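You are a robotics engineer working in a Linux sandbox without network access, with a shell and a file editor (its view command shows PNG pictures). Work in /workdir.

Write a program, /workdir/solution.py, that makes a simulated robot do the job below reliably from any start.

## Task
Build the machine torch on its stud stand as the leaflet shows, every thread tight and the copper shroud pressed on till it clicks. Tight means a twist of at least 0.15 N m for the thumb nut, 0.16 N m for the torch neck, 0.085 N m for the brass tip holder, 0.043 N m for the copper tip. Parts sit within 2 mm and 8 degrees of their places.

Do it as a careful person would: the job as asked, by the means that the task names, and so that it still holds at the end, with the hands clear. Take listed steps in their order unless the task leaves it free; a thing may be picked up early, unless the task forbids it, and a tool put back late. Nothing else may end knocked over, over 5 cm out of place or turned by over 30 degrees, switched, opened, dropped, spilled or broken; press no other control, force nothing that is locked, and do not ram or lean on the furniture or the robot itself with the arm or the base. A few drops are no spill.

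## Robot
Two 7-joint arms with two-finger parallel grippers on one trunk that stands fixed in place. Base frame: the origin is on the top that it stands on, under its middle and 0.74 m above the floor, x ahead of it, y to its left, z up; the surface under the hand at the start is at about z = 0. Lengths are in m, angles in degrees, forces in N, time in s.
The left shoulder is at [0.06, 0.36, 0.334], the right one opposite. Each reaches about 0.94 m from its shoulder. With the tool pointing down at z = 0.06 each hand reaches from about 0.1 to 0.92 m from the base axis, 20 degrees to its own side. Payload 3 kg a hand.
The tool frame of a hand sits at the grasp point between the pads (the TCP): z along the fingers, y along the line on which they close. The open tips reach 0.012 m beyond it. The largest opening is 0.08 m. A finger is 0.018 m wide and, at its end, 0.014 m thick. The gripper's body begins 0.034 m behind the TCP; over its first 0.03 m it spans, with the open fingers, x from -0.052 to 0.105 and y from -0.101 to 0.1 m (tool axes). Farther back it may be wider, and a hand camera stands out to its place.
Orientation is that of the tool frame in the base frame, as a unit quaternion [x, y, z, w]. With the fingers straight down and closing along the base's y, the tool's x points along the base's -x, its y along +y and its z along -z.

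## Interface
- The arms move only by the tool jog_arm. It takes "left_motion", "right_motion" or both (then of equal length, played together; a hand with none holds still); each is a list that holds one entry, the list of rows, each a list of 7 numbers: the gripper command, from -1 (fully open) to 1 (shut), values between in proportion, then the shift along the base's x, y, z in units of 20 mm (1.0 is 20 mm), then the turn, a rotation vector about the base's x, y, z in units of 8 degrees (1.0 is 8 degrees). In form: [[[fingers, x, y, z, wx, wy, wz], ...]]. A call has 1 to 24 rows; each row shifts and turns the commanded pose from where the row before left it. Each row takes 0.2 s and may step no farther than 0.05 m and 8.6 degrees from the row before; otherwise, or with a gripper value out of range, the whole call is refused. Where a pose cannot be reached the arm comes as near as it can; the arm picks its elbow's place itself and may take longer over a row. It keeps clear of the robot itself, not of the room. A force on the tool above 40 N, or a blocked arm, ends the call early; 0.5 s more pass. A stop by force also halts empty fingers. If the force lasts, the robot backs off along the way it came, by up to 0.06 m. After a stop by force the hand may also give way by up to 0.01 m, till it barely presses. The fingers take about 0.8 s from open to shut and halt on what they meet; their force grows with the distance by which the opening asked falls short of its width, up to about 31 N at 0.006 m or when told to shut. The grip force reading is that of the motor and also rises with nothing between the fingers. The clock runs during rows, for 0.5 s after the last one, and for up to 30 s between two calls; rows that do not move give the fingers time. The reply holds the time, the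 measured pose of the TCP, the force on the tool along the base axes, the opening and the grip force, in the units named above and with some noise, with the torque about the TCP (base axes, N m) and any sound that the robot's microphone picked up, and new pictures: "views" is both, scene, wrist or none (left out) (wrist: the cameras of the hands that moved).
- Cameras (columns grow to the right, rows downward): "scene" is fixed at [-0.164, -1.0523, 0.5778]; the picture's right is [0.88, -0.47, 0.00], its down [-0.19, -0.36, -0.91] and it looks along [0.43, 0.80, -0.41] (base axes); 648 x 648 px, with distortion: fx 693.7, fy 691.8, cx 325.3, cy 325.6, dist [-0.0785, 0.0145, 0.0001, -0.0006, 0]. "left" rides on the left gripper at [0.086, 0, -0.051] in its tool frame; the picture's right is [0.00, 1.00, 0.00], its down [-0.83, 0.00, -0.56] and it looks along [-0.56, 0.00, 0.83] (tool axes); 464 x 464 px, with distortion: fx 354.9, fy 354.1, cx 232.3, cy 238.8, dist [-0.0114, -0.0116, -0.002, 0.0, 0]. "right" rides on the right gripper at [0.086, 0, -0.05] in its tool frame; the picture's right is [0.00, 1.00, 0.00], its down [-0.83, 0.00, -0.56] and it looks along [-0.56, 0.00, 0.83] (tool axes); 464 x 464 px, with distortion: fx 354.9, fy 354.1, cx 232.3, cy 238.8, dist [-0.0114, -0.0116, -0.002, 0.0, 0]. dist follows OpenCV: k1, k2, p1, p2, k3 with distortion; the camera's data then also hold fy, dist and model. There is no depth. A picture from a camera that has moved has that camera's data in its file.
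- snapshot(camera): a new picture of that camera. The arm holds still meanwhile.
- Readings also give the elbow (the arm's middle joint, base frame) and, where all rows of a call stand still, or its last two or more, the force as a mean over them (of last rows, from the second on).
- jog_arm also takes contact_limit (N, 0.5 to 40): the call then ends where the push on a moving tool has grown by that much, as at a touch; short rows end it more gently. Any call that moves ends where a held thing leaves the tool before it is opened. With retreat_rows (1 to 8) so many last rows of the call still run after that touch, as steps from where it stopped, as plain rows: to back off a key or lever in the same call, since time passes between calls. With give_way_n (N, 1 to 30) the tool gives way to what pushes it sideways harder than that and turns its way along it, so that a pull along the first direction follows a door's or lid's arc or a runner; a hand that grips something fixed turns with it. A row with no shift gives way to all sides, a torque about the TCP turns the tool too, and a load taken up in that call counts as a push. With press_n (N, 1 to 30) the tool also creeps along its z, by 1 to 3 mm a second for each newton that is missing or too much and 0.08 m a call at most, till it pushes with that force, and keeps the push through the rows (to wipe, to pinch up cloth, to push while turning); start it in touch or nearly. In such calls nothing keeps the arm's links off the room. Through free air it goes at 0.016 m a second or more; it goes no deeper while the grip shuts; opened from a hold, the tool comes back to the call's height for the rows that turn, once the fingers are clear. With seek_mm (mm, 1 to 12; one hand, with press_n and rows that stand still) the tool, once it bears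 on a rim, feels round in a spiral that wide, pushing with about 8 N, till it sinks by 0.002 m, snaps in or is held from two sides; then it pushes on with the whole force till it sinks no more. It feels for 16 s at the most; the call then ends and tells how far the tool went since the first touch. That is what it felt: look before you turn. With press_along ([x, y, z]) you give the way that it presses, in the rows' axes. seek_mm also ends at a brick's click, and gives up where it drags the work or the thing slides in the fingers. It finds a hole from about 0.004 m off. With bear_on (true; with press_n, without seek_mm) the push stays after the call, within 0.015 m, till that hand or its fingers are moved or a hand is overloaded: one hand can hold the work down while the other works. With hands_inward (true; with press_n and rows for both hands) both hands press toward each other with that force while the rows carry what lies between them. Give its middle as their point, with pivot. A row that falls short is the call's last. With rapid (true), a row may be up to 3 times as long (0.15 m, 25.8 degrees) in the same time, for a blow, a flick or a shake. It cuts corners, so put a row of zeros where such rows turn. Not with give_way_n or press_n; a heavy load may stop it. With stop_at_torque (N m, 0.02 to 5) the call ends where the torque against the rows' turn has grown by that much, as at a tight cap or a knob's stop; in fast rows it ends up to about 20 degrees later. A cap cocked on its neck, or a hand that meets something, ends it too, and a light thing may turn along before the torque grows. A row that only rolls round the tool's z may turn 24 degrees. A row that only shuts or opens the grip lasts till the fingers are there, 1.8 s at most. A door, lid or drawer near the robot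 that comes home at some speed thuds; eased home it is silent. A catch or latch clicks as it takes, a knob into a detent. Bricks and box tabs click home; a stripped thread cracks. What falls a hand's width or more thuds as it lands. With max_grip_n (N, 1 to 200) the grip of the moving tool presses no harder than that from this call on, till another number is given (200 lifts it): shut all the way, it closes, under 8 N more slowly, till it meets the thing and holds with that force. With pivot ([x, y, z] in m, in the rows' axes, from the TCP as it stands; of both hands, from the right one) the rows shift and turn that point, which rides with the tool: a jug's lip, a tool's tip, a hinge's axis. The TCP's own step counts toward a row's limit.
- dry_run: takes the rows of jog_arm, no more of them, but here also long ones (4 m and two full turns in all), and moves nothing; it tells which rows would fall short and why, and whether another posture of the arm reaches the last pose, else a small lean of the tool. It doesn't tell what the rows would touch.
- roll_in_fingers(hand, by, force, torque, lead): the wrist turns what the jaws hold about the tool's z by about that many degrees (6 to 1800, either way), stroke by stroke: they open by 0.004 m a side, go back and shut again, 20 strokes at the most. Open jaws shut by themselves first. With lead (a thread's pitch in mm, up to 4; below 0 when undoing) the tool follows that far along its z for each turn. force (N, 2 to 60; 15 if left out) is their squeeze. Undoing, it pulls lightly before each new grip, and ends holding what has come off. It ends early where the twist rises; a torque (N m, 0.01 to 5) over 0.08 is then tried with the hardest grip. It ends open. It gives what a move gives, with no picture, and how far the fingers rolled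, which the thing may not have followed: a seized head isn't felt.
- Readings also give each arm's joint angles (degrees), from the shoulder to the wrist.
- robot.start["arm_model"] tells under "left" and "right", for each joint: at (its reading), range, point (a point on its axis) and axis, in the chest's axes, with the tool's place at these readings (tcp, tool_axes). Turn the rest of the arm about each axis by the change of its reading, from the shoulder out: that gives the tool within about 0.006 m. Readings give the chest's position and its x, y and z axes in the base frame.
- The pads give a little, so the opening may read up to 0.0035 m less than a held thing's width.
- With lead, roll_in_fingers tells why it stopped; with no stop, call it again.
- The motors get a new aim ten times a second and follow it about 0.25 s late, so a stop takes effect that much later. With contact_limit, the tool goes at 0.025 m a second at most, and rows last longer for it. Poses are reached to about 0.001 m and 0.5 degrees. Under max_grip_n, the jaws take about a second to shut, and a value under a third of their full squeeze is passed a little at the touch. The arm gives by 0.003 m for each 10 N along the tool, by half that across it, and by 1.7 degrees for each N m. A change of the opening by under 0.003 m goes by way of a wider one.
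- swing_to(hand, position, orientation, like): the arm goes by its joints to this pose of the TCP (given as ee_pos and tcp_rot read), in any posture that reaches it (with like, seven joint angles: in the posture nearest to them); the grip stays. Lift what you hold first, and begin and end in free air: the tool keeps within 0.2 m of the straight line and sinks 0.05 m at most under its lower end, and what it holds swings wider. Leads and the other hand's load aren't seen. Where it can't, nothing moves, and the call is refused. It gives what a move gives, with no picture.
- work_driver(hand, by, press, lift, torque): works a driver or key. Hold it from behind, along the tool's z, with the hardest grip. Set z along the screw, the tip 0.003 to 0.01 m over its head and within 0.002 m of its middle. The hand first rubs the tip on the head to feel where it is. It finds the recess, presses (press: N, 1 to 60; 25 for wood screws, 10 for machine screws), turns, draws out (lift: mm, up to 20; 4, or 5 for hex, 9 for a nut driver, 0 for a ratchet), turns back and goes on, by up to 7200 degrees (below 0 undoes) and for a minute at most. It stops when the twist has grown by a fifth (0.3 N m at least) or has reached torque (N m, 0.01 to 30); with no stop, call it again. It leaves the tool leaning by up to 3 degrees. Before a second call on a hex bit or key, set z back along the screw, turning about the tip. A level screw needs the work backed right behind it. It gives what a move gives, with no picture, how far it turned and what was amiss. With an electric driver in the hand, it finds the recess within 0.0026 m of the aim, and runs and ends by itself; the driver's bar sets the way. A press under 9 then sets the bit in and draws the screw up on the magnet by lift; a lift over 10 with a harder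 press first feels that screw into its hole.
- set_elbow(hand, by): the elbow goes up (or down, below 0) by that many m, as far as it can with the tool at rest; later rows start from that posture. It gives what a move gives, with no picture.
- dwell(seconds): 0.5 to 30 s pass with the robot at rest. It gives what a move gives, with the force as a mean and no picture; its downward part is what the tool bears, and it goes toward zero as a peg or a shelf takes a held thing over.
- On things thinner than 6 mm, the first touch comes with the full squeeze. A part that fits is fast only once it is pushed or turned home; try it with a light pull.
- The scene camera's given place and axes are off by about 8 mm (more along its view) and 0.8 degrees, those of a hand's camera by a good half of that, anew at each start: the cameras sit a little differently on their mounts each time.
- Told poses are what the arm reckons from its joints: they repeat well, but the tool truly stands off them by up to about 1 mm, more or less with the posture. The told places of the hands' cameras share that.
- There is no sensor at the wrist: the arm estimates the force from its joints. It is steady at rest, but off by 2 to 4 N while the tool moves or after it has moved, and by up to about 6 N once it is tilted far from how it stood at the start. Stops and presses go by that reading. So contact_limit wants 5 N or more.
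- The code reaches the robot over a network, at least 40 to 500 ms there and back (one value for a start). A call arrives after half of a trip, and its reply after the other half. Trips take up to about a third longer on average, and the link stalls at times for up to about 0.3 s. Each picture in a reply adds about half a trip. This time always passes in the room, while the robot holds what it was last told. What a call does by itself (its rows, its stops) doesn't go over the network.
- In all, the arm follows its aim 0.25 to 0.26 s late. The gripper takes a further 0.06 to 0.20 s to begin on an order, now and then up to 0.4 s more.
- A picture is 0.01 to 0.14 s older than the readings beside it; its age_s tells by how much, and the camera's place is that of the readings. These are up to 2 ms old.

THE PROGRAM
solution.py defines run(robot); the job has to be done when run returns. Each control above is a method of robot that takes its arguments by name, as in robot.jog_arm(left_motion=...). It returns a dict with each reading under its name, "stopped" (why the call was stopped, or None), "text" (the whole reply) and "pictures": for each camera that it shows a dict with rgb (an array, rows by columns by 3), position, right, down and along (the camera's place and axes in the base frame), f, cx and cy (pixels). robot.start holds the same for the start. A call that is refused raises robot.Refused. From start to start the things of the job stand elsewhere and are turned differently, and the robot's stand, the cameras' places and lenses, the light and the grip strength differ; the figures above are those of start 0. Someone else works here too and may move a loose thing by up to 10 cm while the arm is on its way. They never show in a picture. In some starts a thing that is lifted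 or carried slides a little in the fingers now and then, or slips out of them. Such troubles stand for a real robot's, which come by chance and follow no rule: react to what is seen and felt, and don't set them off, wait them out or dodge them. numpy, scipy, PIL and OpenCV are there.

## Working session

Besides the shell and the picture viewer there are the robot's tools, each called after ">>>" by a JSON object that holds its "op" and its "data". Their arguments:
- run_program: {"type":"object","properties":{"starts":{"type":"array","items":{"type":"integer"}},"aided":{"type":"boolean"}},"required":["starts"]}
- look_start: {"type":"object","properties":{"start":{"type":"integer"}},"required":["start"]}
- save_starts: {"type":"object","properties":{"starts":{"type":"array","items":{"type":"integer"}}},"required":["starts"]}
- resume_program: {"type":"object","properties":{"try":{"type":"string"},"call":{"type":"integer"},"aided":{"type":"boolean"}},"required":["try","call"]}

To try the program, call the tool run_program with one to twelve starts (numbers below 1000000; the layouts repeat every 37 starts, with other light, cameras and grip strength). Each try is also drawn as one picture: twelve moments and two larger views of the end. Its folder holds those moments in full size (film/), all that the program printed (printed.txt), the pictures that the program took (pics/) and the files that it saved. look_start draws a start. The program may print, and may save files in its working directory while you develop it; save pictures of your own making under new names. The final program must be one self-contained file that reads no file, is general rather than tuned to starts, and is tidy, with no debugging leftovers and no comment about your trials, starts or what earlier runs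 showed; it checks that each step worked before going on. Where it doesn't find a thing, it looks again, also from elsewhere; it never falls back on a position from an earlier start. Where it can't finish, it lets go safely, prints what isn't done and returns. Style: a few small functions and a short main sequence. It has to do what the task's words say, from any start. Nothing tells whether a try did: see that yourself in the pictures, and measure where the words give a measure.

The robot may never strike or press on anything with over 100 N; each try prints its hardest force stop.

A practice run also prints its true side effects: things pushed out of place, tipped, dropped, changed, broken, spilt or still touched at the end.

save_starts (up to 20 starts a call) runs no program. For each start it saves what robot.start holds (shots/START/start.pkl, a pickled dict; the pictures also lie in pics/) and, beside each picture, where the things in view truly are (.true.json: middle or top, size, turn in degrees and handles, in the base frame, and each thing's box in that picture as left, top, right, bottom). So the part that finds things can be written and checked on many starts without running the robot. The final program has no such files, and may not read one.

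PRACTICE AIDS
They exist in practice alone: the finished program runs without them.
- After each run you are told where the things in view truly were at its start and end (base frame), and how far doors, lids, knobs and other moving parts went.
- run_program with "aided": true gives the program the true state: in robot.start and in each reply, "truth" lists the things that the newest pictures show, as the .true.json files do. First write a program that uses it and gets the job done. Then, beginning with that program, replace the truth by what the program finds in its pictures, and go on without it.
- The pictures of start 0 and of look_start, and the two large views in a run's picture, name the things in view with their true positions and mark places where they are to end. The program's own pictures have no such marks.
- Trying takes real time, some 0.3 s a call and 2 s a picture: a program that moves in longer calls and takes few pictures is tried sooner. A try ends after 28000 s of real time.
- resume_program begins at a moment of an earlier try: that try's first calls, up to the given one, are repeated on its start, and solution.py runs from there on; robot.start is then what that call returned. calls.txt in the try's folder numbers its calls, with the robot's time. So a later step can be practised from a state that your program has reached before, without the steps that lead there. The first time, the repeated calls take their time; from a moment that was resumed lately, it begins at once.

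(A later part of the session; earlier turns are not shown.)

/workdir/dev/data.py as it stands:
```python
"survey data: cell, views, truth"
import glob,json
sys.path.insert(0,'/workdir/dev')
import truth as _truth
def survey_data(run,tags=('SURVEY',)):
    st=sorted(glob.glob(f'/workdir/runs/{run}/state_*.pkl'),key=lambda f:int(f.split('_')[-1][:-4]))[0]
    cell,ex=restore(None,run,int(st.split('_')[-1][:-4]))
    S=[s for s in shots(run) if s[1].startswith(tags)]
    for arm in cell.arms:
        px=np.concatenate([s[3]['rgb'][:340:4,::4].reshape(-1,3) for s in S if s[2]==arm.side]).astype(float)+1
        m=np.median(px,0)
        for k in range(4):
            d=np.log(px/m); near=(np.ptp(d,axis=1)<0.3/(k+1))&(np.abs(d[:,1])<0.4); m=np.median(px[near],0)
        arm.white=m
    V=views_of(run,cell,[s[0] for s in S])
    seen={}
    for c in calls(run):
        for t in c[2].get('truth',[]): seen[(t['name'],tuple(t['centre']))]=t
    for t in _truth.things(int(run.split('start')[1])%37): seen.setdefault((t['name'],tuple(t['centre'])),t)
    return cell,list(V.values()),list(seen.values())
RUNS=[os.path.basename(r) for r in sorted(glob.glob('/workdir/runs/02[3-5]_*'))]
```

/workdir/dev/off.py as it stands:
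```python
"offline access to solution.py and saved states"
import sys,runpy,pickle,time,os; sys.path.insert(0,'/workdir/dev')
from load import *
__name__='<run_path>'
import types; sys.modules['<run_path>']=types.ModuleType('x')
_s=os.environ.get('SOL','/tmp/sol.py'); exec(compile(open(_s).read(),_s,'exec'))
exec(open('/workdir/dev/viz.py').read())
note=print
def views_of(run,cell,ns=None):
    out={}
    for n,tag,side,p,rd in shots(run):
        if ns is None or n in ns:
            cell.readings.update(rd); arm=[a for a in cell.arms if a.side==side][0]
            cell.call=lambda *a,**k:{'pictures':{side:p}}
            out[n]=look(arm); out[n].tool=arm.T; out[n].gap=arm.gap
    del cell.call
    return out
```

```bash
cd /workdir; cat src/h_build*; cat dev/fake.py; cat dev/why.py; cat dev/main.py
```

```text
# ------------------------------------------------------------------ the torch

@dataclass(frozen=True)
class Thread:
    start: float   # the height in mm at which the part rests on it, not yet turned
    pitch: float
    tight: float   # N m
    tool: float    # the height of the tool over the part's bottom, in mm


@dataclass(frozen=True)
class Step:
    """A part, what it is aimed by, and the heights in mm at which its bottom begins to go on and ends."""
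    kind: str
    base: str
    entry: float
    seat: float
    x: float = 0
    y: float = 0
    thread: Thread = None

    def pose(self, cell, height=None):
        return cell.built[0].T @ pose(np.array([self.x, self.y, self.seat if height is None else height]) * MM)

    def place(self, cell):
        end = self.seat if self.thread is None else self.thread.start
        turns = pose(R=turn(UP, np.arange(0, 360, 15))) if self.kind == "brass tip holder" else symmetries(self.kind)
        base = next((thing for thing in cell.built if thing.kind == self.base), cell.built[0])
        return Place(self.pose(cell, end) @ turns, (self.entry - end) * MM, base)


STEPS = [
    Step("insulating plate", "stand", 84.7, 21.9),
    Step("spring housing", "stand", 84.7, 29.8),
    *[Step("die spring", "spring housing", 45.8, 34, x, y) for x, y in POCKETS],
    Step("neck plate", "stand", 84.7, 46),
    *[Step("thumb nut", "neck plate", 84.7, 67.8, x, 0, Thread(74.3, 1.0, 0.15, 17.5)) for x in STUDS],
    Step("torch neck", "neck plate", 83.5, 72.1, thread=Thread(78.4, 2.0, 0.16, 66)),
    Step("insulator ring", "torch neck", 156, 140.2),
    Step("brass tip holder", "torch neck", 156, 148.7, thread=Thread(152.9, 1.25, 0.085, 20)),
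    Step("gas diffuser", "brass tip holder", 172.7, 148.8),
    Step("copper tip", "torch neck", 172.7, 166, thread=Thread(169.4, 1.0, 0.043, 21)),
    Step("copper shroud", "torch neck", 195, 139.8),
]
STROKE = 240   # degrees that the wrist turns in one go


def roll(arm, degrees, pitch=0.0, step=24, **options):
    """Turns the tool about its own axis, clockwise for degrees above 0, following a thread of that pitch."""
    n, z = max(1, math.ceil(abs(degrees) / step)), arm.aim[:3, 2]
    row = [1 - arm.opening / 0.04, *(z * pitch * MM * degrees / 360 / n / 0.02).tolist(), *(z * degrees / n / 8).tolist()]
    return arm.jog([row] * n, **options)


class Screwing:
    """Screws a part home that rests on its thread, stroke by stroke, watching it go down."""

    def __init__(self, cell, part, step):
        self.cell, self.part, self.thread = cell, part, step.thread
        self.arm = max(cell.arms, key=lambda arm: np.linalg.norm(part.middle - arm.foot))
        self.hold = pose([0, 0, self.thread.tool * MM], DOWN)
        self.others = cell.around(part)
        self.seat, self.travel = step.pose(cell)[2, 3], (step.thread.start - step.seat) * MM
        self.start, self.heights = None, []

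    def come_down(self):
        """Brings the open hand round the part, with the wrist wound back."""
        arm, part = self.arm, self.part
        arm.other.make_room(part.middle)
        arm.set_fingers(opening_for(part.kind))
        poses = part.T @ symmetries(part.kind)
        index, Q = arm.chain.postures(backed(poses @ self.hold, STANDOFF), ELBOWS[:1] + [10, 0, -15, 0, 0, 0, 0])
        k = np.argmin(np.abs(arm.chain.wound(Q) - 42))
        if not arm.travel(Q[k]):
            raise Mishap(f"the hand finds no way to the {part.kind}")
        part.T = poses[index[k]]
        home_in(arm, part, self.hold, self.others)
        self.start = arm.T
        note('   come_down', arm.q.round(), 'height', round((part.T[2, 3] - self.seat) * 1000, 2))

    def wind_back(self):
        """Opens the fingers, turns back, measures the part's height, and gets ready to grip it again."""
        arm, part = self.arm, self.part
        arm.set_fingers(opening_for(part.kind))
        roll(arm, 60 - (turn_of(arm.T[:3, :3] @ self.start[:3, :3].T) @ self.start[:3, 2] + 60) % 360)
        view = look(arm)
        seen = track(part, [view], (0.15, 0.15, 1.2, 0.001, 0.001, 0.001 if part.shape.round else 20), self.others)
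        note('   stroke height', round((seen.T[2, 3] - self.seat) * 1000, 2), round(seen.score, 2), arm.q.round(), off_truth(self.cell, seen))
        if not in_sight(seen, view, self.others):
            raise Mishap(f"the {part.kind} has come off its thread")
        part.T = min(seen.T @ symmetries(part.kind), key=lambda T: apart(T @ self.hold, self.start)[1] + 1000 * (
            arm.chain.wound(arm.q) + turn_of((T @ self.hold)[:3, :3] @ arm.T[:3, :3].T) @ arm.T[:3, 2] < 5))
        self.heights.append(np.clip(part.T[2, 3] - self.seat, -2 * MM, min(self.heights) + MM))
        part.T[2, 3] = self.seat + self.heights[-1]
        if abs(arm.q[2]) > 45:
            arm.back_off(STANDOFF)
            self.come_down()
        else:
            arm.reach(part.T @ self.hold)

    def gain(self, strokes):
        """How many strokes' worth the part has sunk in the last so many."""
        before = self.heights[-1 - strokes] if len(self.heights) > strokes else np.inf
        return (before - self.heights[-1]) / (self.thread.pitch * MM * STROKE / 360)

    def run_down(self):
        """Turns the part with a light grip till it is on its seat and sinks no more."""
        self.heights = [self.part.T[2, 3] - self.seat]
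        low = max(min(2.5 * MM, 0.55 * self.travel), self.heights[0] - 0.7 * self.travel)
        while self.gain(3) > 1.3 or self.heights[-1] > low:
            if self.gain(7) < 1:
                raise Mishap(f"the {self.part.kind} does not run down its thread")
            self.arm.set_fingers(0, max_grip_n=14)
            roll(self.arm, STROKE, self.thread.pitch, **({"press_n": 5} if self.gain(3) < 1.3 else {}))
            self.wind_back()

    def tighten(self):
        """Turns on with a firm grip till the twist is over the least, and then till the fingers slip."""
        arm = self.arm
        for _ in range(4):
            arm.set_fingers(0, max_grip_n=FIRM)
            reply = roll(arm, 120, step=5, stop_at_torque=self.thread.tight + 0.025)
            note('   twist', reply["stopped"], reply[arm.side + "_moment"])
            if "torque" in str(reply["stopped"]):
                roll(arm, 90, step=5)
                arm.set_fingers(opening_for(self.part.kind))
                return
            self.wind_back()
        raise Mishap(f"the {self.part.kind} does not get tight")

    def finish(self):
        self.come_down()
        self.run_down()
        self.tighten()
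        self.arm.back_off(0.015, speed=0.3)
        self.arm.back_off(0.045)
        self.part.T = track(self.part, [look(self.arm)], (0.3, 0.3, 0.5, 0.001, 0.001, 20), self.others).T


def press_home(arm):
    """Presses the shroud on till it clicks."""
    for force in (12, 25):
        arm.jog(STILL * 2, press_n=force, press_along=[0, 0, -1])
        if arm.cell.clicked:
            return
    raise Mishap("the copper shroud does not click")


def check_placed(cell, step, views):
    """Makes sure that the part in work is at its place, by the views at hand or else from two other sides."""
    part, others = cell.in_work, cell.around(cell.in_work)
    highest = 3 * MM if step.thread is None else (step.thread.start - step.seat + 2.5) * MM
    for closer in [False] * bool(views) + [True]:
        views = views_round(cell, part.middle, 0.145 + part.shape.size) if closer else views
        seen = track(part, views, (0.4 + closer, 0.4 + closer, 3, 2, 2, 1), others)
        off = seen.T[:3, 3] - step.pose(cell)[:3, 3]
        note('   in place', round(seen.score, 2), (off * 1000).round(1), round(angle(seen.axis, UP), 1), off_truth(cell, seen))
        if seen.score > SURE and np.linalg.norm(off[:2]) < 4 * MM and -3.5 * MM < off[2] < highest and angle(seen.axis, UP) < 7:
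            return
    sights = [(view, view.unexplained(others)) for view in views]
    seen = settle_on(part.kind, [seen.T @ pose(part.shape.middle), *climb(part.kind, part.middle, sights, others)], views, others)
    cell.in_work, cell.last_seen = None, part.middle * [1, 1, 0]
    part.T, part.score = seen.T, seen.score
    if seen.score < LIKELY:
        cell.things.remove(part)
    raise Mishap(f"the {part.kind} is not in its place")


def set_in(cell, step):
    """Fetches the step's part and leaves it on its place. Gives the arm that did it."""
    place = step.place(cell)
    arm, seat = put(fetch(cell, find(cell, step.kind), place.seats), place)
    if step.kind == "copper shroud":
        press_home(arm)
    let_go(arm)
    cell.in_work = Thing(step.kind, seat if seat[2, 2] > 0 else seat @ symmetries(step.kind)[-1])
    cell.things.append(cell.in_work)
    return arm


def mount(cell, step):
    """Does one step of the leaflet. After a mishap it goes on with a part that is on already."""
    views = [] if cell.in_work else [look(set_in(cell, step))]
    part = cell.in_work
    check_placed(cell, step, views)
    if step.thread:
        Screwing(cell, part, step).finish()
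    part.T[:3, 3], cell.in_work = step.pose(cell)[:3, 3], None
    cell.built.append(part)


def recover(cell):
    """Gets both hands empty and into free air."""
    for arm in cell.arms:
        if arm.load is None and arm.margin(arm.q)[0] < 0:
            arm.set_fingers(max(arm.gap + 6 * MM, arm.opening))
            arm.back_off(0.06)
    for arm in cell.arms:
        if arm.load is not None:
            put_away(arm)


def persist(cell, job, *arguments):
    """Does the job, with new tries after mishaps."""
    for cell.mishaps in range(12):
        try:
            if cell.mishaps:
                recover(cell)
            return job(cell, *arguments)
        except (Mishap, cell.robot.Refused) as mishap:
            print("trying again:", mishap)
            note('MISHAP', mishap)
    raise Failed("too many mishaps")


def shut_in_later(cell, thing):
    """Whether the loose part is shut in, or would be much harder to get at beside what is built before it."""
    if cell.built[0].distance(thing.middle[None], 0.2)[0] > 0.11 and cell.elbow_room(thing.middle) > 0.15:
        return False
    steps = STEPS[:max(i for i, step in enumerate(STEPS) if step.kind == thing.kind) + 1]
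    seats, loose, things = steps[-1].place(cell).seats, cell.loose, cell.things
    now = plan_pick(cell, thing, seats, loose)
    cell.things = things + [Thing(step.kind, step.pose(cell)) for step in steps[:-1]]
    later = plan_pick(cell, thing, seats, loose)
    cell.things = things
    return now is None or later is None or later[0] > now[0] + 5


def clear_the_stand(cell):
    """Sets aside the parts that stand too near the stand or the robot."""
    for thing in sorted(cell.loose, key=lambda thing: -thing.box[1][2]):
        if thing in cell.things and shut_in_later(cell, thing):
            note('ASIDE', thing.kind, thing.middle.round(3))
            put_away(fetch(cell, thing))


def get_bearings(cell):
    """Finds the leaflet, the stand, the boards and the parts, keeping high over the table till then."""
    clutter = Thing("clutter", pose([0.3, 0, 0]))
    cell.things = [clutter, Thing("leaflet's strip", pose([0.57, 0, 0]))]
    leaflet = read_leaflet(cell)
    cell.things = [clutter, leaflet]
    known, views = [leaflet] + [Thing("robot's foot", pose(arm.foot)) for arm in cell.arms], []
    for offset in (0, 0.08):
        if any(lacking(kind, known) for kind in FIXTURES + PARTS):
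            views += survey(cell, offset)
            take_stock(views, known)
    cell.things, cell.built = known, [thing for thing in known if thing.kind == "stand"]
    if not cell.built:
        raise Failed("the stand is not in sight")


def stand_clear(cell):
    """Takes both hands, empty, away from the work."""
    try:
        recover(cell)
        for arm in cell.arms:
            arm.make_room(cell.built[0].middle if cell.built else 0.4 * X)
    except (Failed, Mishap) as failure:
        print("the hands may not be clear:", failure)


def run(robot):
    cell = Cell(robot)
    try:
        get_bearings(cell)
        persist(cell, clear_the_stand)
        for step in STEPS:
            persist(cell, mount, step)
        print("the torch is built")
    except Failed as failure:
        print(f"stopped: {failure}. Not done:", ", ".join(step.kind for step in STEPS[max(0, len(cell.built) - 1):]))
    stand_clear(cell)
exec(open('/workdir/dev/off.py').read()); exec(open('/workdir/dev/data.py').read())
import traceback
VERB=os.environ.get('V')
LOG=[]
def note(*a):
    s=' '.join(str(x) for x in a)
    if VERB and not s.startswith('   '): print(f'[{time.process_time()-T0:.0f}]',s,flush=True)
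    LOG.append(a)
import builtins
def print(*a,**k):
    if a[0]!='trying again:': builtins.print(*a,**k)
class FakeRobot:
    class Refused(Exception): pass
    def __init__(s,cell): s.cell=cell; s.width=0; s.n=0; s.swings=0
    def out(s,arm,q,gap=None):
        T=arm.chain.forward(q)[0][0]; r={arm.side+'_joint angles':q,arm.side+'_ee_pos':T[:3,3],arm.side+'_tcp_rot':Rotation.from_matrix(T[:3,:3]).as_quat(),'stopped':None,'text':'',arm.side+'_moment':[0,0,0]}
        if gap is not None: r[arm.side+'_finger_gap']=gap
        s.n+=1; return r
    def swing_to(s,hand,position,like,orientation):
        s.swings+=1; return s.out([a for a in s.cell.arms if a.side==hand][0],np.array(like))
    def jog_arm(s,left_motion=None,right_motion=None,**o):
        arm=s.cell.arms[left_motion is None]; T=arm.aim; q=arm.q
        for r in (left_motion or right_motion)[0]:
            T=nudged(T,np.r_[np.array(r[1:4])*0.02,np.radians(np.array(r[4:])*8)])
            Q,ok=arm.chain.solve(T[None],q[None],5); q=Q[0]
        if not ok[0]: note('SHORT',arm.side,q.round(),sys._getframe(3).f_code.co_name,sys._getframe(4).f_code.co_name)
        g=arm.robot_gap(q)[0]
        if g<0.011 and sys._getframe(4).f_code.co_name not in('home_in','grip','let_go') and not all(a.T[2,3]>0.1 and np.linalg.norm(a.T[:3,3]-a.other.T[:3,3])<0.15 for a in s.cell.arms): note('GUARD',round(g*1000),sys._getframe(4).f_code.co_name)
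        return {**s.out(arm,q,max(0.04*(1-r[0]),s.width if r[0]>0.99 else 0)),'heard':'snap','text':'' if ok[0] else 'out of reach'}
class FV:
    def outline(s,*a): return [1]
def look(arm): return FV()
def refresh(*a): pass
def track(t,*a): return Thing(t.kind,t.T.copy(),1)
fit=track
def rate(*a): return 1
def off_truth(*a): return ''
def check_placed(*a): pass
_grip=grip
def grip(arm,thing,width): arm.cell.robot.width=width; _grip(arm,thing,width)
def lower(arm,seat,entry): arm.slide(seat@inv(arm.load.T)); return True
def _rd(s): s.heights=[0.003]
Screwing.run_down=_rd; Screwing.tighten=lambda s:None
def survey(*a): return []
def load_layout(st):
    run=[r for r in RUNS if r.endswith('start'+st)][0]
    n=sorted(int(f.split('_')[-1][:-4]) for f in glob.glob(f'/workdir/runs/{run}/state_*.pkl'))[0]
    old,_=restore(None,run,n); R=type('R',(),{'start':old.readings}); cell=Cell(R); cell.robot=FakeRobot(cell)
    K,TR=pickle.load(open(f'/workdir/known/{st}.pkl','rb')); cell.things=[Thing(*k) for k in K]
    for t in cell.things:
        if 'holder' in t.kind: t.T=t.T@pose(R=turn(UP,30))
    FIX={'9':('thumb nut',0,[0.35,-0.246,0]),'11':('thumb nut',1,[0.407,-0.267,0]),'19':('thumb nut',1,[0.464,-0.204,0]),'15':('insulator ring',None,[0.184,-0.554,0]),'23':('die spring',3,None)}
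    if st in FIX:
        k,i,p=FIX[st]
        if i is not None: t=[t for t in cell.things if t.kind==k][i]; cell.things.remove(t)
        cell.things.append(Thing(k,pose(p if p else t.middle*[1,1,0]+[0,0,0.012]),0.5))
    if st=='23': cell.things.append(Thing('plate board',pose([0.345,0.46,0],turn(UP,-90))))
    if st=='34': t=[t for t in cell.things if t.kind=='thumb nut'][1]; t.T=pose([0.408,-0.009,0.0])
    cell.built=[t for t in cell.things if t.kind=='stand']
    return cell
if __name__!='x' and not os.environ.get('NORUN'):
  for st in sys.argv[1].split(','):
    cell=load_layout(st); T0=time.process_time(); LOG.clear(); res='ok'
    import builtins
    try:
        persist(cell,clear_the_stand)
        for step in STEPS: persist(cell,mount,step)
    except Failed as e: res=f'FAILED {step.kind if len(cell.built)>1 else ""} {e}'
    except Exception: traceback.print_exc(); res='CRASH'
    ev=[]
    for a in LOG:
        if a[0]=='PICK' and (a[3]>7 or a[4]): ev.append(f'{a[1].split()[-1]}:{a[3]}/p{a[4]:.0f}/t{a[6]}')
        elif a[0] in('ASIDE',): ev.append('ASIDE-'+a[1].split()[-1])
        elif a[0]=='MISHAP' and str(a[1]) not in ev: ev.append(str(a[1]))
        elif a[0]=='RAKE': ev.append(' '.join(map(str,a)))
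        elif a[0]=='HANDOVER': ev.append('HO')
        elif a[0] in('SHORT','GUARD'): ev.append(' '.join(map(str,a)))
    print(st,res,f'{time.process_time()-T0:.0f}s calls {cell.robot.n} swings {cell.robot.swings}',' '.join(ev),flush=True)
import os; os.environ['NORUN']='1'
exec(open('/workdir/dev/fake.py').read())
def topmap(cell,px=0.0022):
    xs,ys=np.arange(0.62,-0.06,-px),np.arange(0.66,-0.66,-px); im=np.full((len(xs),len(ys),3),200,'uint8')
    C={'blue':(150,90,40),'red':(0,0,220),'copper':(40,90,190),'brass':(40,170,190),'yellow':(0,230,255),'steel':(150,140,140),'white':(255,255,255),'black':(30,30,30)}
    L=[(apply(t.T,s.corners),s) for t in cell.things for s in t.shape.solids]
    for P,s in sorted(L,key=lambda a:a[0][:,2].max()):
        xy=np.column_stack([(0.66-P[:,1])/px,(0.62-P[:,0])/px]).round().astype(np.int32); h=cv2.convexHull(xy)
        cv2.fillConvexPoly(im,h,C[s.colour]); cv2.polylines(im,[h],True,(0,0,0),1)
    return im
def advance(cell,n):
    "pretend the first n steps are done"
    for step in STEPS[:n]:
        t=max([t for t in cell.loose if t.kind==step.kind],key=lambda t:t.score); t.T=step.pose(cell); cell.built.append(t)
def why(cell,thing,seats):
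    kind=thing.kind; poses=thing.T@symmetries(kind); skip=[thing]
    print(kind,(thing.middle*1000).round(),'tilt',round(angle(thing.axis,UP)),'r',[round(np.linalg.norm((thing.middle-a.foot)[:2]),3) for a in cell.arms],'bottom',round(thing.box[0][2]*1000,1))
    o=holds(kind)[(tilt_of(poses[:,None]@holds(kind)['T'])<50).any(0)]
    d=placing_holds(cell,kind,o,seats,skip) if seats is not None else o
    print(' options',len(o),'direct',len(d),np.unique(d['pitch']),'takers',len(taking_holds(cell,kind,seats,skip)) if seats is not None else '')
    for name,oo in (('direct',d),('any',o)):
        tools=(poses[:,None]@oo['T']).reshape(-1,4,4); ok=(tilt_of(tools)<=50)&(apply(tools,[[-0.009,0,0.012],[0.009,0,0.012]])[...,2].min(1)>=0)
        tools=tools[ok]
        if not len(tools): print('  ',name,'none'); continue
        room=np.isfinite(hand_room(cell,tools,opening_for(kind),skip)); tools=tools[room]
        s=f'  {name}: tilt ok {ok.sum()} room {room.sum()}'
        tools=tools[::1+len(tools)//600]
        for a in cell.arms:
            if len(tools):
                i,Q=a.chain.postures(tools); w=a.ways_in(tools,backed(tools,STANDOFF),opening_for(kind))[0]
                g=a.robot_gap(Q,opening_for(kind),a.other.rest(thing.middle)).max()*1000 if len(Q) else 0
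                s+=f' | {a.side} ik {len(set(i))} gap {g:.0f} ways {len(set(w))}'
        print(s)

RESUME=None
_run=run; _persist=persist; _Cell=Cell
def persist(cell,job,*a):
    if RESUME and not a and len(cell.built)>1: return
    if a and STEPS.index(a[0])<len(cell.built)-1: return
    checkpoint(cell,job.__name__+' '+(a[0].kind if a else '')+f' cpu={_tm.process_time():.0f}')
    if not a:
        for t in cell.things: note('  THING',t.kind,round(t.score,2),(t.middle*1000).round(1),round(angle(t.axis,UP)),off_truth(type('C',(),{'readings':robot_start}),t))
    return _persist(cell,job,*a)
def run(robot):
    global get_bearings
    globals()['robot_start']=robot.start; robot=Logged(robot,RESUME[1] if RESUME else 0)
    if RESUME:
        old=restore(robot,*RESUME)[0]
        def get_bearings(cell):
            cell.__dict__.update(old.__dict__)
            for a in cell.arms: a.cell=cell
        Cell.__init__=lambda s,r:None
    try: _run(robot)
    except Exception: note('CRASH',_tb.format_exc()); raise
    note('END',f'cpu={_tm.process_time():.0f}')
```

```bash
cd /workdir; cat src/e_eyes* src/a_geom*
```

```text
# ------------------------------------------------------------------ looking

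CAMERA = frame([0.0861, 0, -0.0501], [-0.5626, 0, 0.8267], [0, 1, 0])   # in the tool frame


def sight(bearing, dip):
    return heading(bearing) * math.cos(math.radians(dip)) - UP * math.sin(math.radians(dip))


def viewpoint(target, bearing, dip, distance, roll=0):
    """The tool pose whose camera looks at the target along that bearing and dip."""
    along = sight(bearing, dip)
    return frame(target - distance * along, along, turn(along, roll) @ heading(bearing + 90)) @ inv(CAMERA)


def look(arm):
    """A picture of the arm's camera, with the robot's own parts masked."""
    view = View(arm.cell.call("snapshot", camera=arm.side)["pictures"][arm.side], arm)
    bodies = [each.body(each.q, each.gap, each.T) for each in arm.cell.arms]
    P = np.vstack([middles[0] for middles, _ in bodies] + [POST_BALLS[:, :3]])
    radii = np.concatenate([radii for _, radii in bodies] + [POST_BALLS[:, 3]])
    local = apply(inv(view.T), P)
    for i in np.argsort(-local[:, 2]):
        (x, y, depth), radius = local[i], radii[i]
        if depth > 1.3 * radius and max(abs(x), abs(y)) < 0.7 * depth + radius:
            centre = view.project(P[i]).round().astype(int).tolist()
            cv2.circle(view.robot, centre, round((radius + MM) * view.focal[0] / depth), round(depth / MM), -1)
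    return view


def marks(view):
    """Rays (camera frame) and descriptors of the marks of print in the view."""
    green = cv2.GaussianBlur(view.rgb[..., 1].astype(np.float32), (0, 0), 0.7)
    grey = np.clip(green * 150 / np.percentile(green, 90), 0, 255).astype(np.uint8)
    points, descriptors = cv2.SIFT_create(contrastThreshold=0.02, enable_precise_upscale=True).detectAndCompute(
        grey, (view.robot == 9999).astype(np.uint8))
    if len(points) < 2:
        return np.zeros((0, 3)), np.zeros((0, 128), np.float32)
    return view.rays([p.pt for p in points]), descriptors


def shared_marks(a, b):
    """Rays of the marks on one plane that both views show."""
    pairs = [(m[0].queryIdx, m[0].trainIdx) for m in cv2.BFMatcher().knnMatch(a[1], b[1], k=2)
             if len(m) == 2 and m[0].distance < 0.75 * m[1].distance]
    if len(pairs) < 20:
        return np.zeros((2, 0, 3))
    rays = np.array([a[0][[i for i, _ in pairs]], b[0][[j for _, j in pairs]]])
    good = cv2.findHomography(rays[0, :, :2].copy(), rays[1, :, :2].copy(), cv2.RANSAC, 1 / 355)[1][:, 0] > 0
    return rays[:, good & (good.sum() >= 18)]


def solve_print(views, matches, arms):
    """Corrects the cameras' mounts so that the print lies on one plane in all views. Gives its points and normal."""
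    def on_plane(x):
        mounts = {arm: nudged(np.eye(4), x[6 * k:6 * k + 6]) for k, arm in enumerate(arms)}
        cameras = [view.told @ mounts[view.arm] for view in views]
        points, errors = [], [x[:12] / np.tile(np.repeat([0.01, 0.02], 3), 2)]
        for i, j, (a, b) in matches:
            rays, eye = a @ cameras[i][:3, :3].T, cameras[i][:3, 3]
            points.append(eye + rays * ((1 - eye @ x[12:]) / (rays @ x[12:]))[:, None])
            seen = apply(inv(cameras[j]), points[-1])
            errors.append(355 * (seen[:, :2] / seen[:, 2:] - b[:, :2]).ravel() * min(1, 6 / math.sqrt(len(a))))
        return np.concatenate(errors), np.vstack(points), mounts

    x = least_squares(lambda x: on_plane(x)[0], np.r_[np.zeros(12), 1.9, 0, -1], loss="soft_l1", x_scale="jac").x
    _, points, mounts = on_plane(x)
    for arm in arms:
        arm.mount = mounts[arm]
    for view in views:
        view.T = view.told @ view.arm.mount
    return points, unit(x[12:])


def read_leaflet(cell):
    """Both cameras look at the leaflet from all round: that tells how they sit on the hands, and where it stands."""
    views, found, matches = [], [], []
    target = np.array([0.58, 0.0, 0.12])
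    for arm in cell.arms:
        arm.other.make_room(target)
        outward = np.sign(arm.foot[1])
        for bearing, dip, distance, roll, aside in ((0, 40, 0.42, 0, 0), (-25, 40, 0.40, 70, 0), (10, 45, 0.27, 0, 0.08),
                                                    (-35, 45, 0.30, -70, -0.08), (0, 50, 0.26, 90, -0.08),
                                                    (20, 40, 0.38, -90, 0.05), (-10, 62, 0.3, 180, 0)):
            goals = [viewpoint(target + [0, aside * outward, 0], bearing * outward, dip + more, distance + back, roll * outward)
                     for more in (0, 10, 20) for back in (0, 0.05, 0.1)]
            if arm.go_to_any(goals, np.arange(9) / 2) is None:
                continue
            views.append(look(arm))
            found.append(marks(views[-1]))
            matches += [(len(found) - 1, j, shared_marks(found[-1], found[j])) for j in range(len(found) - 1)]
            matches = [match for match in matches if match[2].size]
            if len(views) <= 3 and matches:
                rays = matches[-1][2][0] @ views[matches[-1][0]].T[:3, :3].T
                eye = views[matches[-1][0]].eye
                target[1] = np.median(eye[1] + rays[:, 1] * (target[0] - eye[0]) / rays[:, 0])
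    if any(sum(views[i].arm is arm for i, _, _ in matches) < 4 for arm in cell.arms):
        raise Failed("the leaflet is not in sight")
    points, normal = solve_print(views, matches, cell.arms)
    across = unit(np.cross(UP, normal))
    middle = np.median(points, axis=0)
    middle += across * (np.percentile(points @ across, [0.5, 99.5]).mean() - middle @ across)
    slope = np.cross(normal, across)
    return Thing("leaflet", frame(middle + slope * (0.13 - middle[2]) / slope[2], normal, slope))


def table_colour(views):
    """The commonest colour in the views."""
    rgb = np.concatenate([view.rgb[:340:4, ::4].reshape(-1, 3) for view in views]) + 1.0
    colour = np.median(rgb, axis=0)
    for tolerance in (0.3, 0.15, 0.1, 0.07):
        off = np.log(rgb / colour)
        colour = np.median(rgb[(np.ptp(off, axis=1) < tolerance) & (np.abs(off[:, 1]) < 0.4)], axis=0)
    return colour


def look_at(arm, target, bearing, dip, distance):
    """A view of the target from about that side, as a list; empty if the arm finds no place for it."""
    options = grid(np.array([0, -25, 25]), np.array([0, -12, 12]), np.array([0, 0.04]), np.arange(0, 360, 45))
    goals = [viewpoint(target, bearing + b, dip + d, distance + back, roll) for b, d, back, roll in options]
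    return [] if arm.go_to_any(goals, np.abs(options) @ [0.04, 0.08, 20, 0]) is None else [look(arm)]


def survey(cell, offset=0.0):
    """Pictures of the whole table top, in two rows."""
    stops = [(0.39, y, 0) for y in (0.08, 0.24, 0.4, 0.56)] + [(0.22, y, 180) for y in (0.64, 0.48, 0.32, 0.16, 0)]
    views = []
    for arm in sorted(cell.arms, key=lambda arm: -arm.q[0]):
        arm.other.make_room(arm.foot * 0.2 + 0.3 * X)
        own = [view for x, y, bearing in stops
               for view in look_at(arm, np.array([x, y * np.sign(arm.foot[1]) + offset, 0.01]), bearing, 66, 0.29)]
        arm.white = table_colour(own) if arm.white is None else arm.white
        views += own
    return views


def look_across(arm):
    """A view with the hand rolled to one side, as a list; empty if there is no room for that."""
    q, aim = arm.q, arm.aim
    for degrees in (80, -80, 45, -45):
        aside = q + degrees * np.eye(7)[6]
        if arm.chain.slack(aside) > 4 and arm.margin(aside)[0] > -0.014 and arm.leg_is_clear(q, aside) and arm.travel(aside):
            view = look(arm)
            arm.travel(q)
            arm.slide(aim)
            return [view]
    return []


def views_round(cell, point, distance, count=2, others=()):
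    """Pictures of the point from different sides, taken by the arm that is best placed for it."""
    options = grid(np.arange(0, 360, 30), np.array([54, 66, 78]), np.array([0, 0.04, 0.12]), np.array([0, 180]))
    goals = np.array([viewpoint(point, bearing, dip, distance + back, roll) for bearing, dip, back, roll in options])
    probes = point + 0.01 * np.vstack([np.eye(3), -np.eye(3)[:2]])
    costs = options @ [0, 0.04, 25, 0.005] + [6 * hidden(probes, (goal @ CAMERA)[:3, 3], others).mean() for goal in goals]
    views, free = [], np.ones(len(options), bool)
    for arm in sorted(cell.arms, key=lambda arm: arm.unease(point)):
        arm.other.make_room(point)
        while len(views) < count and (k := arm.go_to_any(goals[free], costs[free])) is not None:
            views.append(look(arm))
            free &= np.abs((options[:, 0] - options[free][k, 0] + 180) % 360 - 180) > 75
        if len(views) == count:
            break
    return views


def refresh(cell, views, target=None):
    """Brings what is known of the loose parts up to date with the views."""
    for thing in sorted(cell.loose, key=lambda thing: thing is not target):
        others = cell.around(thing)
        middles = [thing.T @ pose(thing.shape.middle)]
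        if thing is target:
            middles += list(climb(thing.kind, thing.middle, [(view, view.unexplained(others)) for view in views], others))
        elif sum(view.outline(thing, others)[-1] > 0.6 for view in views) < 2:
            continue
        seen = settle_on(thing.kind, middles, views, others)
        if thing is target and seen.score < 0.45:
            rivals = candidates(thing.kind, views, [other for other in cell.things if other is not thing], 3)
            rivals = [rival for rival in rivals if np.linalg.norm(rival.middle - thing.middle) < 0.04 + thing.shape.size]
            seen = max([seen] + rivals, key=lambda option: option.score)
        note('   refresh', thing.kind, thing is target, round(seen.score, 2), (seen.middle * 1000).round(1), ((seen.middle - thing.middle) * 1000).round(1), round(angle(seen.axis, UP)), off_truth(cell, seen))
        if seen.score > (LIKELY if thing is target else FAINT):
            thing.T, thing.score = seen.T, seen.score
        else:
            cell.things.remove(thing)
            cell.mistaken.append(thing)
            cell.last_seen = thing.middle * [1, 1, 0]
    take_stock(views, cell.things, cell.mistaken)


def inspect(cell, thing):
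    """Measures a loose part from close by."""
    views = views_round(cell, thing.middle, 0.145 + thing.shape.size, 2, cell.around(thing))
    if len(views) < 2:
        raise Mishap(f"no hand gets a view of the {thing.kind}")
    refresh(cell, views, thing)
    if thing not in cell.things:
        raise Mishap(f"the {thing.kind} is not where it was")


def find(cell, kind):
    """A loose part of that kind. If none is known, it is looked for: where one went missing, then everywhere."""
    for offset in (None, 0.08, -0.04, 0.0):
        if any(thing.kind == kind for thing in cell.loose):
            break
        if offset is not None:
            refresh(cell, survey(cell, offset))
        elif cell.last_seen is not None:
            refresh(cell, views_round(cell, cell.last_seen, 0.3, 3))
    found = [thing for thing in cell.loose if thing.kind == kind]
    if not found:
        raise Failed(f"no {kind} is in sight")
    return max(found, key=lambda thing: thing.score)
"""Builds the machine torch on its stud stand, by the leaflet's twelve steps."""
import math
from dataclasses import dataclass, replace
from functools import cached_property, lru_cache

import cv2
import numpy as np
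from scipy.optimize import least_squares
from scipy.spatial.transform import Rotation

X, Y, UP = np.eye(3)
MM = 0.001


class Failed(Exception):
    """The job cannot go on."""


class Mishap(Exception):
    """Something went wrong that another try may put right."""


# ------------------------------------------------------------------ geometry

def unit(v):
    v = np.asarray(v, float)
    return v / np.maximum(np.linalg.norm(v, axis=-1, keepdims=True), 1e-12)


def turn(axis, degrees):
    """Rotation matrices, for one angle or many."""
    return Rotation.from_rotvec(unit(axis) * np.asarray(degrees, float)[..., None], degrees=True).as_matrix()


def turn_of(R):
    """The rotation vector of R, in degrees."""
    return Rotation.from_matrix(R).as_rotvec(degrees=True)


def angle(a, b):
    return math.degrees(math.acos(np.clip(unit(a) @ unit(b), -1, 1)))


def shortest_turn(a, b):
    axis = np.cross(a, b)
    if np.linalg.norm(axis) < 1e-9:
        axis = np.cross(a, [0.3, 0.5, 0.8])
    return turn(axis, angle(a, b))


def heading(degrees):
    return np.array([math.cos(math.radians(degrees)), math.sin(math.radians(degrees)), 0.0])


def pose(p=(0, 0, 0), R=np.eye(3)):
    """Poses as 4 by 4 matrices, one or many."""
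    T = np.zeros(np.broadcast_shapes(np.shape(p)[:-1], np.shape(R)[:-2]) + (4, 4))
    T[..., :3, :3], T[..., :3, 3], T[..., 3, 3] = R, p, 1
    return T


def frame(p, z, x):
    """The pose at p with the given z axis and its x axis as near to x as can be."""
    z = unit(z)
    y = unit(np.cross(z, x))
    return pose(p, np.column_stack([np.cross(y, z), y, z]))


def inv(T):
    return np.linalg.inv(T)


def apply(T, points):
    return np.asarray(points) @ np.swapaxes(T[..., :3, :3], -1, -2) + (T[:3, 3] if T.ndim == 2 else T[:, None, :3, 3])


def shifted(T, by):
    return pose(T[..., :3, 3] + by, T[..., :3, :3])


def nudged(T, step):
    """T shifted by step[:3] and turned about its own origin by step[3:] (radians)."""
    return pose(T[:3, 3] + step[:3], cv2.Rodrigues(np.asarray(step[3:], float))[0] @ T[:3, :3])


def apart(A, B):
    """Distance and angle between two poses."""
    return np.linalg.norm(A[:3, 3] - B[:3, 3]), np.linalg.norm(turn_of(A[:3, :3] @ B[:3, :3].T))


def grid(*axes):
    """All combinations of the values, one to a row."""
    return np.stack(np.meshgrid(*axes, indexing="ij"), -1).reshape(-1, len(axes))
```

```bash
cd /workdir; cat src/b_shapes*; cat /tmp/f1 | cut -c400-1500 | sed -n 4p; cat /tmp/f2 | cut -c400-2500
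```

```text
# ------------------------------------------------------------------ shapes

COLOURS = {   # least and greatest hue (degrees), saturation and lightness, with the table top as white
    "blue": ((-135, 0.15, 0.4), (-105, 9, 9)), "red": ((10, 0.28, 0.4), (38, 9, 9)),
    "copper": ((36, 0.12, 0.4), (60, 0.6, 9)), "brass": ((62, 0.1, 0.4), (92, 0.48, 9)),
    "yellow": ((62, 0.3, 0.4), (88, 9, 9)), "steel": ((-140, 0.017, 0.62), (-80, 0.2, 9)),
    "white": ((-180, 0, 0.72), (180, 0.12, 9)), "black": ((-180, 0, 0), (180, 0.13, 0.68))}
BIT = {colour: 1 << i for i, colour in enumerate(COLOURS)}
GREYS = BIT["steel"] | BIT["white"] | BIT["black"]
KIN = {"blue": BIT["blue"], "red": BIT["red"] | BIT["copper"] | GREYS, "copper": BIT["copper"] | BIT["red"] | GREYS,
       "brass": BIT["brass"] | BIT["yellow"] | GREYS, "yellow": BIT["brass"] | BIT["yellow"] | GREYS}
OUTLOOKS = np.array([[math.cos(2.39996 * i) * math.sqrt(1 - z * z), math.sin(2.39996 * i) * math.sqrt(1 - z * z), z]
                     for i, z in enumerate(np.linspace(-1, 1, 150))])   # directions spread over the sphere


@dataclass(frozen=True)
class Solid:
    """A prism or cone along z. Its outline is a rounded rectangle (a circle where a = b = 0) or a hexagon."""
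    colour: str
    z0: float
    z1: float
    r0: float
    r1: float
    a: float = 0.0
    b: float = 0.0
    x: float = 0.0
    y: float = 0.0
    hexagon: bool = False

    def distance(self, P):
        u, v = np.abs(P[..., 0] - self.x), np.abs(P[..., 1] - self.y)
        if self.hexagon:
            across = np.maximum(v, 0.5 * v + 0.866 * u)
        else:
            across = np.hypot(np.maximum(u - self.a, 0), np.maximum(v - self.b, 0))
        t = np.clip((P[..., 2] - self.z0) / (self.z1 - self.z0), 0, 1)
        side = across - self.r0 - t * (self.r1 - self.r0)
        end = np.maximum(self.z0 - P[..., 2], P[..., 2] - self.z1)
        return np.hypot(np.maximum(side, 0), np.maximum(end, 0)) + np.minimum(np.maximum(side, end), 0)

    def outermost(self, normals, z):
        """The points of the side, at heights z, that lie farthest along the level normals."""
        r = self.r0 + (z - self.z0) / (self.z1 - self.z0) * (self.r1 - self.r0)
        if self.hexagon:
            corner = np.round(np.arctan2(normals[:, 1], normals[:, 0]) / (np.pi / 3)) * np.pi / 3
            normals = np.column_stack([np.cos(corner), np.sin(corner)]) / 0.866
        xy = normals * np.reshape(r, (-1, 1)) + np.sign(normals) * [self.a, self.b] + [self.x, self.y]
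        return np.column_stack([xy, np.broadcast_to(z, len(xy))])

    def outline(self, z, step):
        """Evenly spaced points round the side at height z, and the tangents there."""
        turns = (np.arange(181) + 0.5) * np.pi / 90
        corners = self.outermost(np.column_stack([np.cos(turns), np.sin(turns)]), z)
        along = np.r_[0, np.cumsum(np.linalg.norm(np.diff(corners, axis=0), axis=1) + 1e-12)]
        count = max(10, round(along[-1] / step))
        s = (np.arange(count) + 0.5) / count * along[-1]
        here, ahead = (np.column_stack([np.interp(s + d, along, c) for c in corners.T]) for d in (0, 1e-5))
        return here, unit(ahead - here)

    @cached_property
    def corners(self):
        return np.vstack([self.outline(z, (self.a + self.b + self.r0) / 5)[0] for z in (self.z0, self.z1)])

    def flanks(self, eye, step):
        """Points and tangents of the two lines along which the side turns away from the eye."""
        z = self.z0 + (self.z1 - self.z0) * np.linspace(0, 1, 2 * max(1, round((self.z1 - self.z0) / step)) + 1)[1::2]
        turns = (np.arange(180) + 0.5) * np.pi / 90
        normals = np.column_stack([np.cos(turns), np.sin(turns)])
        slope = (self.r0 - self.r1) / (self.z1 - self.z0)
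        to_eye = eye - self.outermost(normals, self.z0)
        facing = (to_eye[:, :2] * normals).sum(1) + slope * to_eye[:, 2] > 0
        rims = normals[facing != np.roll(facing, 1)]
        ends = [self.outermost(rims, height) for height in (self.z0, self.z1)]
        return self.outermost(np.repeat(rims, len(z), 0), np.tile(z, len(rims))), np.repeat(unit(ends[1] - ends[0]), len(z), 0)


def rod(colour, z0, z1, d0, d1=None, x=0, y=0, hexagon=False):
    return Solid(colour, *(v * MM for v in (z0, z1, d0 / 2, (d1 or d0) / 2, 0, 0, x, y)), hexagon)


def slab(colour, z0, z1, length, width, r, x=0, y=0):
    return Solid(colour, *(v * MM for v in (z0, z1, r, r, length / 2 - r, width / 2 - r, x, y)))


def hole(z, d, x=0, y=0):
    """The mouth of a hole in a level face."""
    return rod("black", z, z + 1, d, x=x, y=y)


class Shape:
    """Solids and hole mouths, with sample points on their edges and faces."""

    def __init__(self, solids, holes=()):
        self.solids, self.holes = solids, holes
        self.height = max(s.z1 for s in solids) + min(s.z0 for s in solids)
        self.radius = max(math.hypot(abs(s.x) + s.a, abs(s.y) + s.b) + max(s.r0, s.r1) for s in solids)
        self.width = 2 * max(min(s.a, s.b) + s.r0 for s in solids)
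        self.round = all(s.a == s.x == s.y == 0 and not s.hexagon for s in solids)
        self.middle, self.size = self.height / 2 * UP, math.hypot(self.radius, self.height / 2)
        self.corners = np.vstack([s.corners for s in solids])
        self.step = max(2 * MM, self.radius / 20, self.height / 28)
        levels = [(s, z, r) for s in solids for z, r in ((s.z0, s.r0), (s.z1, s.r1))]
        keys = [(s.x, s.y, s.a, s.colour, z, r) for s, z, r in levels]
        lines = [s.outline(z, self.step) for (s, z, _), key in zip(levels, keys) if keys.count(key) == 1]
        lines += [h.outline(h.z0, min(self.step, 1.6 * MM)) for h in holes]
        self.edges, self.tangents = (np.vstack(part) for part in zip(*lines))
        faces = [(self.face_points(s), s.colour) for s in solids]
        self.skin = np.vstack([points for points, _ in faces])
        self.colours = np.array([BIT[colour] for points, colour in faces for _ in points], np.uint8)
        self.normals = unit(np.column_stack([self.distance(self.skin + e) - self.distance(self.skin - e) for e in 1e-4 * np.eye(3)]))
        self.hues = int(np.bitwise_or.reduce(self.colours)) & ~GREYS

    def face_points(self, s):
        step = 1.6 * self.step
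        heights = np.linspace(s.z0, s.z1, 2 * max(1, round((s.z1 - s.z0) / step)) + 1)[1::2]
        points = [s.outline(z, step)[0] for z in heights]
        for z, r in ((s.z0, s.r0), (s.z1, s.r1)):
            for inset in np.arange(1.3 * MM, min(r + s.b, r + s.a), step):
                inner = max(r - inset, 0.5 * MM)
                less = inset - (r - inner)
                points.append(replace(s, r0=inner, r1=inner, a=max(s.a - less, 0), b=max(s.b - less, 0)).outline(z, step)[0])
        points = np.vstack(points)
        covers = [other for other in self.solids if other is not s] + [replace(h, z0=h.z0 - MM) for h in self.holes]
        return points[np.all([c.distance(points) > 0.5 * MM for c in covers] + [np.ones(len(points))], axis=0)]

    def distance(self, P):
        return np.min([s.distance(P) for s in self.solids], axis=0)

    def hides(self, points, eye):
        """Which of its own points the shape hides from the eye."""
        depths = np.array([0.8, 2, 4, 6.5, 10, 14, 19, 25, 32, 40, 52])[:, None, None] * MM
        return (self.distance(points + depths * unit(eye - points)) < -0.12 * MM).any(0)

    def seen_from(self, eye):
        """The edge points with their tangents, and the face points with their colours, that the eye sees."""
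        lines = [(self.edges, self.tangents)] + [s.flanks(eye, self.step) for s in self.solids]
        edges, tangents = (np.vstack(part) for part in zip(*lines))
        facing = np.flatnonzero((unit(eye - self.skin) * self.normals).sum(1) > 0.45)
        shown = ~self.hides(np.vstack([edges, self.skin[facing]]), eye)
        a, b = shown[:len(edges)], facing[shown[len(edges):]]
        return edges[a], tangents[a], self.skin[b], self.colours[b]

    def halo(self, eye):
        """Points just outside the outline that the eye sees."""
        outward = turn(eye - self.middle, np.arange(16) * 22.5) @ unit(np.cross(eye - self.middle, [0.3, 0.5, 0.8]))
        return self.edges[(outward @ self.edges.T).argmax(1)] + 3 * MM * outward

    @lru_cache(maxsize=None)
    def outlook(self, index):
        """A few points seen from that direction, about the middle (edges, their ends, faces, halo), and colours."""
        eye = self.middle + 0.4 * OUTLOOKS[index]
        edges, tangents, skin, colours = self.seen_from(eye)
        a, b = (np.linspace(0, len(points) - 1, count).astype(int) for points, count in ((edges, 48), (skin, 32)))
        points = np.vstack([edges[a], edges[a] + MM * tangents[a], skin[b], self.halo(eye)]) - self.middle
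        return points.astype(np.float32), colours[b]


@dataclass(eq=False)
class Thing:
    kind: str
    T: np.ndarray
    score: float = 0.0

    @property
    def shape(self):
        return SHAPES[self.kind]

    @property
    def axis(self):
        return self.T[:3, 2]

    @property
    def middle(self):
        return self.at(self.shape.height / 2)

    def at(self, z, x=0.0, y=0.0):
        return apply(self.T, [x, y, z])

    @property
    def box(self):
        """Its least and greatest x, y and z."""
        corners = apply(self.T, self.shape.corners)
        return corners.min(0), corners.max(0)

    def distance(self, P, within=0.05):
        """How far the points are from it, up to the given bound."""
        result, (low, high) = np.full(P.shape[:-1], within), self.box
        near = np.all([np.abs(P[..., i] - (low[i] + high[i]) / 2) < (high[i] - low[i]) / 2 + within for i in range(3)], axis=0)
        if near.any():
            result[near] = np.minimum(within, self.shape.distance(apply(inv(self.T), P[near])))
        return result


STUDS = (-48.15, 48.15)
POCKETS = [(x, y) for x in (-19, 19) for y in (-11.55, 11.55)]


def plate(colour, z0, z1):
    return slab(colour, z0, z1, 121.7, 50.1, 20.4)


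def stud_holes(z):
    return [hole(z, 6.4, x) for x in STUDS]


def tube(colour, height, outside, bore):
    return Shape([rod(colour, 0, height, outside)], [hole(0, bore), hole(height, bore)])


def board(length, width, pegs, ribs=()):
    return Shape([slab("blue", 0, 11.8, length, width, 7)] + [rod("white", 11.8, 22, d, x=x, y=y) for x, y, d in pegs]
                 + [slab("white", 11.8, top, 8, 41, 0.5, x, y) for x, y, top in ribs])


SHAPES = {   # lengths in mm
    "plate board": board(261, 234, [(x, y, 6) for x in (-100.7, -50.7) for y in (-42.9, 27)],
                         [(x, y, top) for x in (24, 84) for y, top in ((77.5, 25), (-2.7, 19), (-82.8, 19))]),
    "neck board": board(201, 219, [(-69, 74.5, 14), (-9, 74.5, 17), (61, 44.7, 20.5), (-69, -0.5, 7), (-9, -0.5, 7),
                                   (-69, -75.5, 5), (-9, -75.5, 5.5), (61, -55.2, 11.5)]),
    "stand": Shape([slab("blue", 0, 8, 169.2, 79.2, 9), plate("steel", 8, 21.7)]
                   + [rod("steel", 21.7, 84.7, 5.9, x=x) for x in STUDS]
                   + [rod("steel", 8, 11, 11, x=x, y=y) for x in (-74.3, 74.3) for y in (-29.2, 29.2)]),
    "insulating plate": Shape([plate("copper", 0, 7.8)], stud_holes(0) + stud_holes(7.8)),
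    "neck plate": Shape([plate("black", 12, 21.6), rod("black", 21.6, 25.5, 25), rod("brass", 25.5, 37.5, 11.6)]
                        + [rod("black", 0, 12, 14, x=x) for x in STUDS], stud_holes(0) + stud_holes(21.6)),
    "spring housing": Shape([plate("steel", 0, 16)],
                            stud_holes(0) + stud_holes(16) + [hole(16, 12.6, x, y) for x, y in POCKETS]),
    "copper shroud": Shape([rod("copper", 0, 37.9, 27.1), rod("copper", 37.9, 58.1, 27.1, 19.7)],
                           [hole(0, 23), hole(58.1, 14.9)]),
    "torch neck": Shape([rod("brass", 0, 16.5, 28.6), rod("black", 16.5, 61.4, 17.4), rod("steel", 61.4, 67.6, 27.1),
                         rod("brass", 67.6, 83.9, 7.7)], [hole(0, 12.5)]),
    "insulator ring": tube("red", 8.1, 19.7, 8.4),
    "die spring": Shape([rod("yellow", 1.5, 22.5, 11)]),   # only the wire's two ends stand out beyond this
    "copper tip": Shape([rod("copper", 0, 6.7, 5.6), rod("copper", 6.7, 22.1, 9.9), rod("copper", 22.1, 28.9, 9.9, 5.6)]),
    "brass tip holder": Shape([rod("brass", 0, 24, 12.9, hexagon=True)], [hole(0, 8.2), hole(24, 6)]),
    "thumb nut": Shape([rod("white", 0, 4.8, 13.7), rod("white", 4.8, 14.1, 21.9)], [hole(0, 6.3), hole(14.1, 6.3)]),
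    "gas diffuser": tube("white", 19.5, 20.7, 15.2),
    "robot's foot": Shape([slab("white", 0, 22, 196, 196, 8, x=-56), rod("white", 0, 100, 140)]),
    "leaflet": Shape([slab("white", 0, 150, 300, 540, 2)]),
    "clutter": Shape([slab("white", 0, 110, 700, 1600, 2)]),
    "leaflet's strip": Shape([slab("white", 0, 290, 300, 1200, 2)]),
}
FIXTURES = ("plate board", "neck board", "stand")
PLATES = ("insulating plate", "neck plate", "spring housing")
LONG_PARTS = ("copper shroud", "torch neck")
SMALL_PARTS = ("insulator ring", "die spring", "copper tip", "brass tip holder", "thumb nut", "gas diffuser")
PARTS = PLATES + LONG_PARTS + SMALL_PARTS
TWO_ENDED = ("insulator ring", "die spring", "gas diffuser")   # these go in either way up
COUNTS = {"die spring": 4, "thumb nut": 2}
/t10 housing:2.2/p-10/t10 neck:4.5/p-80/t10 ring:2.1/p180/t0 shroud:4.2/p-20/t20
:1.8/p-90/t0 ASIDE-tip tip:1.8/p-90/t0 ASIDE-tip tip:1.8/p-90/t0 ASIDE-tip tip:1.8/p-90/t0 ASIDE-tip tip:3.1/p-90/t0 ASIDE-tip tip:3.0/p-90/t0 ASIDE-tip tip:3.0/p-90/t0 ASIDE-tip tip:3.0/p-90/t0 ASIDE-tip tip:3.0/p-90/t0 ASIDE-tip tip:3.2/p-90/t0 ASIDE-tip tip:3.1/p-90/t0 ASIDE-tip tip:3.3/p-90/t0 ASIDE-tip tip:3.0/p90/t0 ASIDE-tip tip:2.9/p90/t0 ASIDE-tip tip:2.9/p90/t0 ASIDE-tip tip:2.9/p90/t0 ASIDE-tip tip:2.6/p90/t0 ASIDE-tip tip:2.6/p90/t0 ASIDE-tip tip:2.6/p90/t0 ASIDE-tip tip:2.6/p90/t0 ASIDE-tip tip:2.6/p90/t0 ASIDE-tip tip:2.6/p90/t0 ASIDE-tip tip:5.8/p90/t0 ASIDE-tip tip:5.7/p90/t0 ASIDE-tip tip:5.7/p90/t0 ASIDE-tip tip:5.7/p90/t0 ASIDE-tip tip:5.7/p90/t0 ASIDE-tip tip:5.7/p90/t0 ASIDE-tip tip:7.0/p90/t0 ASIDE-tip tip:6.9/p90/t0 ASIDE-tip tip:6.9/p90/t0 ASIDE-tip tip:6.9/p90/t0 ASIDE-tip tip:6.9/p90/t0 ASIDE-tip tip:6.8/p90/t0 ASIDE-tip tip:4.4/p90/t0 ASIDE-tip tip:4.4/p-90/t0 ASIDE-tip tip:3.9/p90/t0 ASIDE-tip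 tip:4.4/p-90/t0 ASIDE-tip tip:3.9/p90/t0 ASIDE-tip tip:4.4/p-90/t0 ASIDE-tip tip:6.7/p90/t0 ASIDE-tip tip:5.8/p-90/t0 ASIDE-tip tip:5.8/p90/t0 ASIDE-tip tip:5.8/p-90/t0 ASIDE-tip tip:5.8/p90/t0 ASIDE-tip tip:5.8/p-90/t0 ASIDE-tip tip:4.2/p-90/t0 ASIDE-tip tip:4.2/p-90/t0 ASIDE-tip tip:4.2/p-90/t0 ASIDE-tip tip:4.2/p-90/t0 ASIDE-tip tip:4.2/p-90/t0 ASIDE-tip tip:4.2/p-90/t0 ASIDE-tip tip:4.6/p-90/t0 ASIDE-tip tip:3.7/p-90/t0 ASIDE-tip tip:3.7/p-90/t0 ASIDE-tip tip:3.7/p-90/t0 ASIDE-tip tip:3.7/p-90/t0 ASIDE-tip tip:3.7/p-90/t0 ASIDE-tip tip:3.4/p90/t0 ASIDE-tip tip:3.3/p90/t0 ASIDE-tip tip:3.3/p90/t0 ASIDE-tip tip:3.3/p90/t0 ASIDE-tip tip:3.3/p90/t0 ASIDE-tip tip:3.3/p90/t0 ASIDE-tip tip:3.5/p-90/t0 ASIDE-tip tip:3.1/p-90/t0 ASIDE-tip tip:3.1/p-90/t0 ASIDE-tip tip:3.1/p-90/t0 ASIDE-tip tip:3.1/p-90/t0 ASIDE-tip tip:3.1/p-90/t0
```

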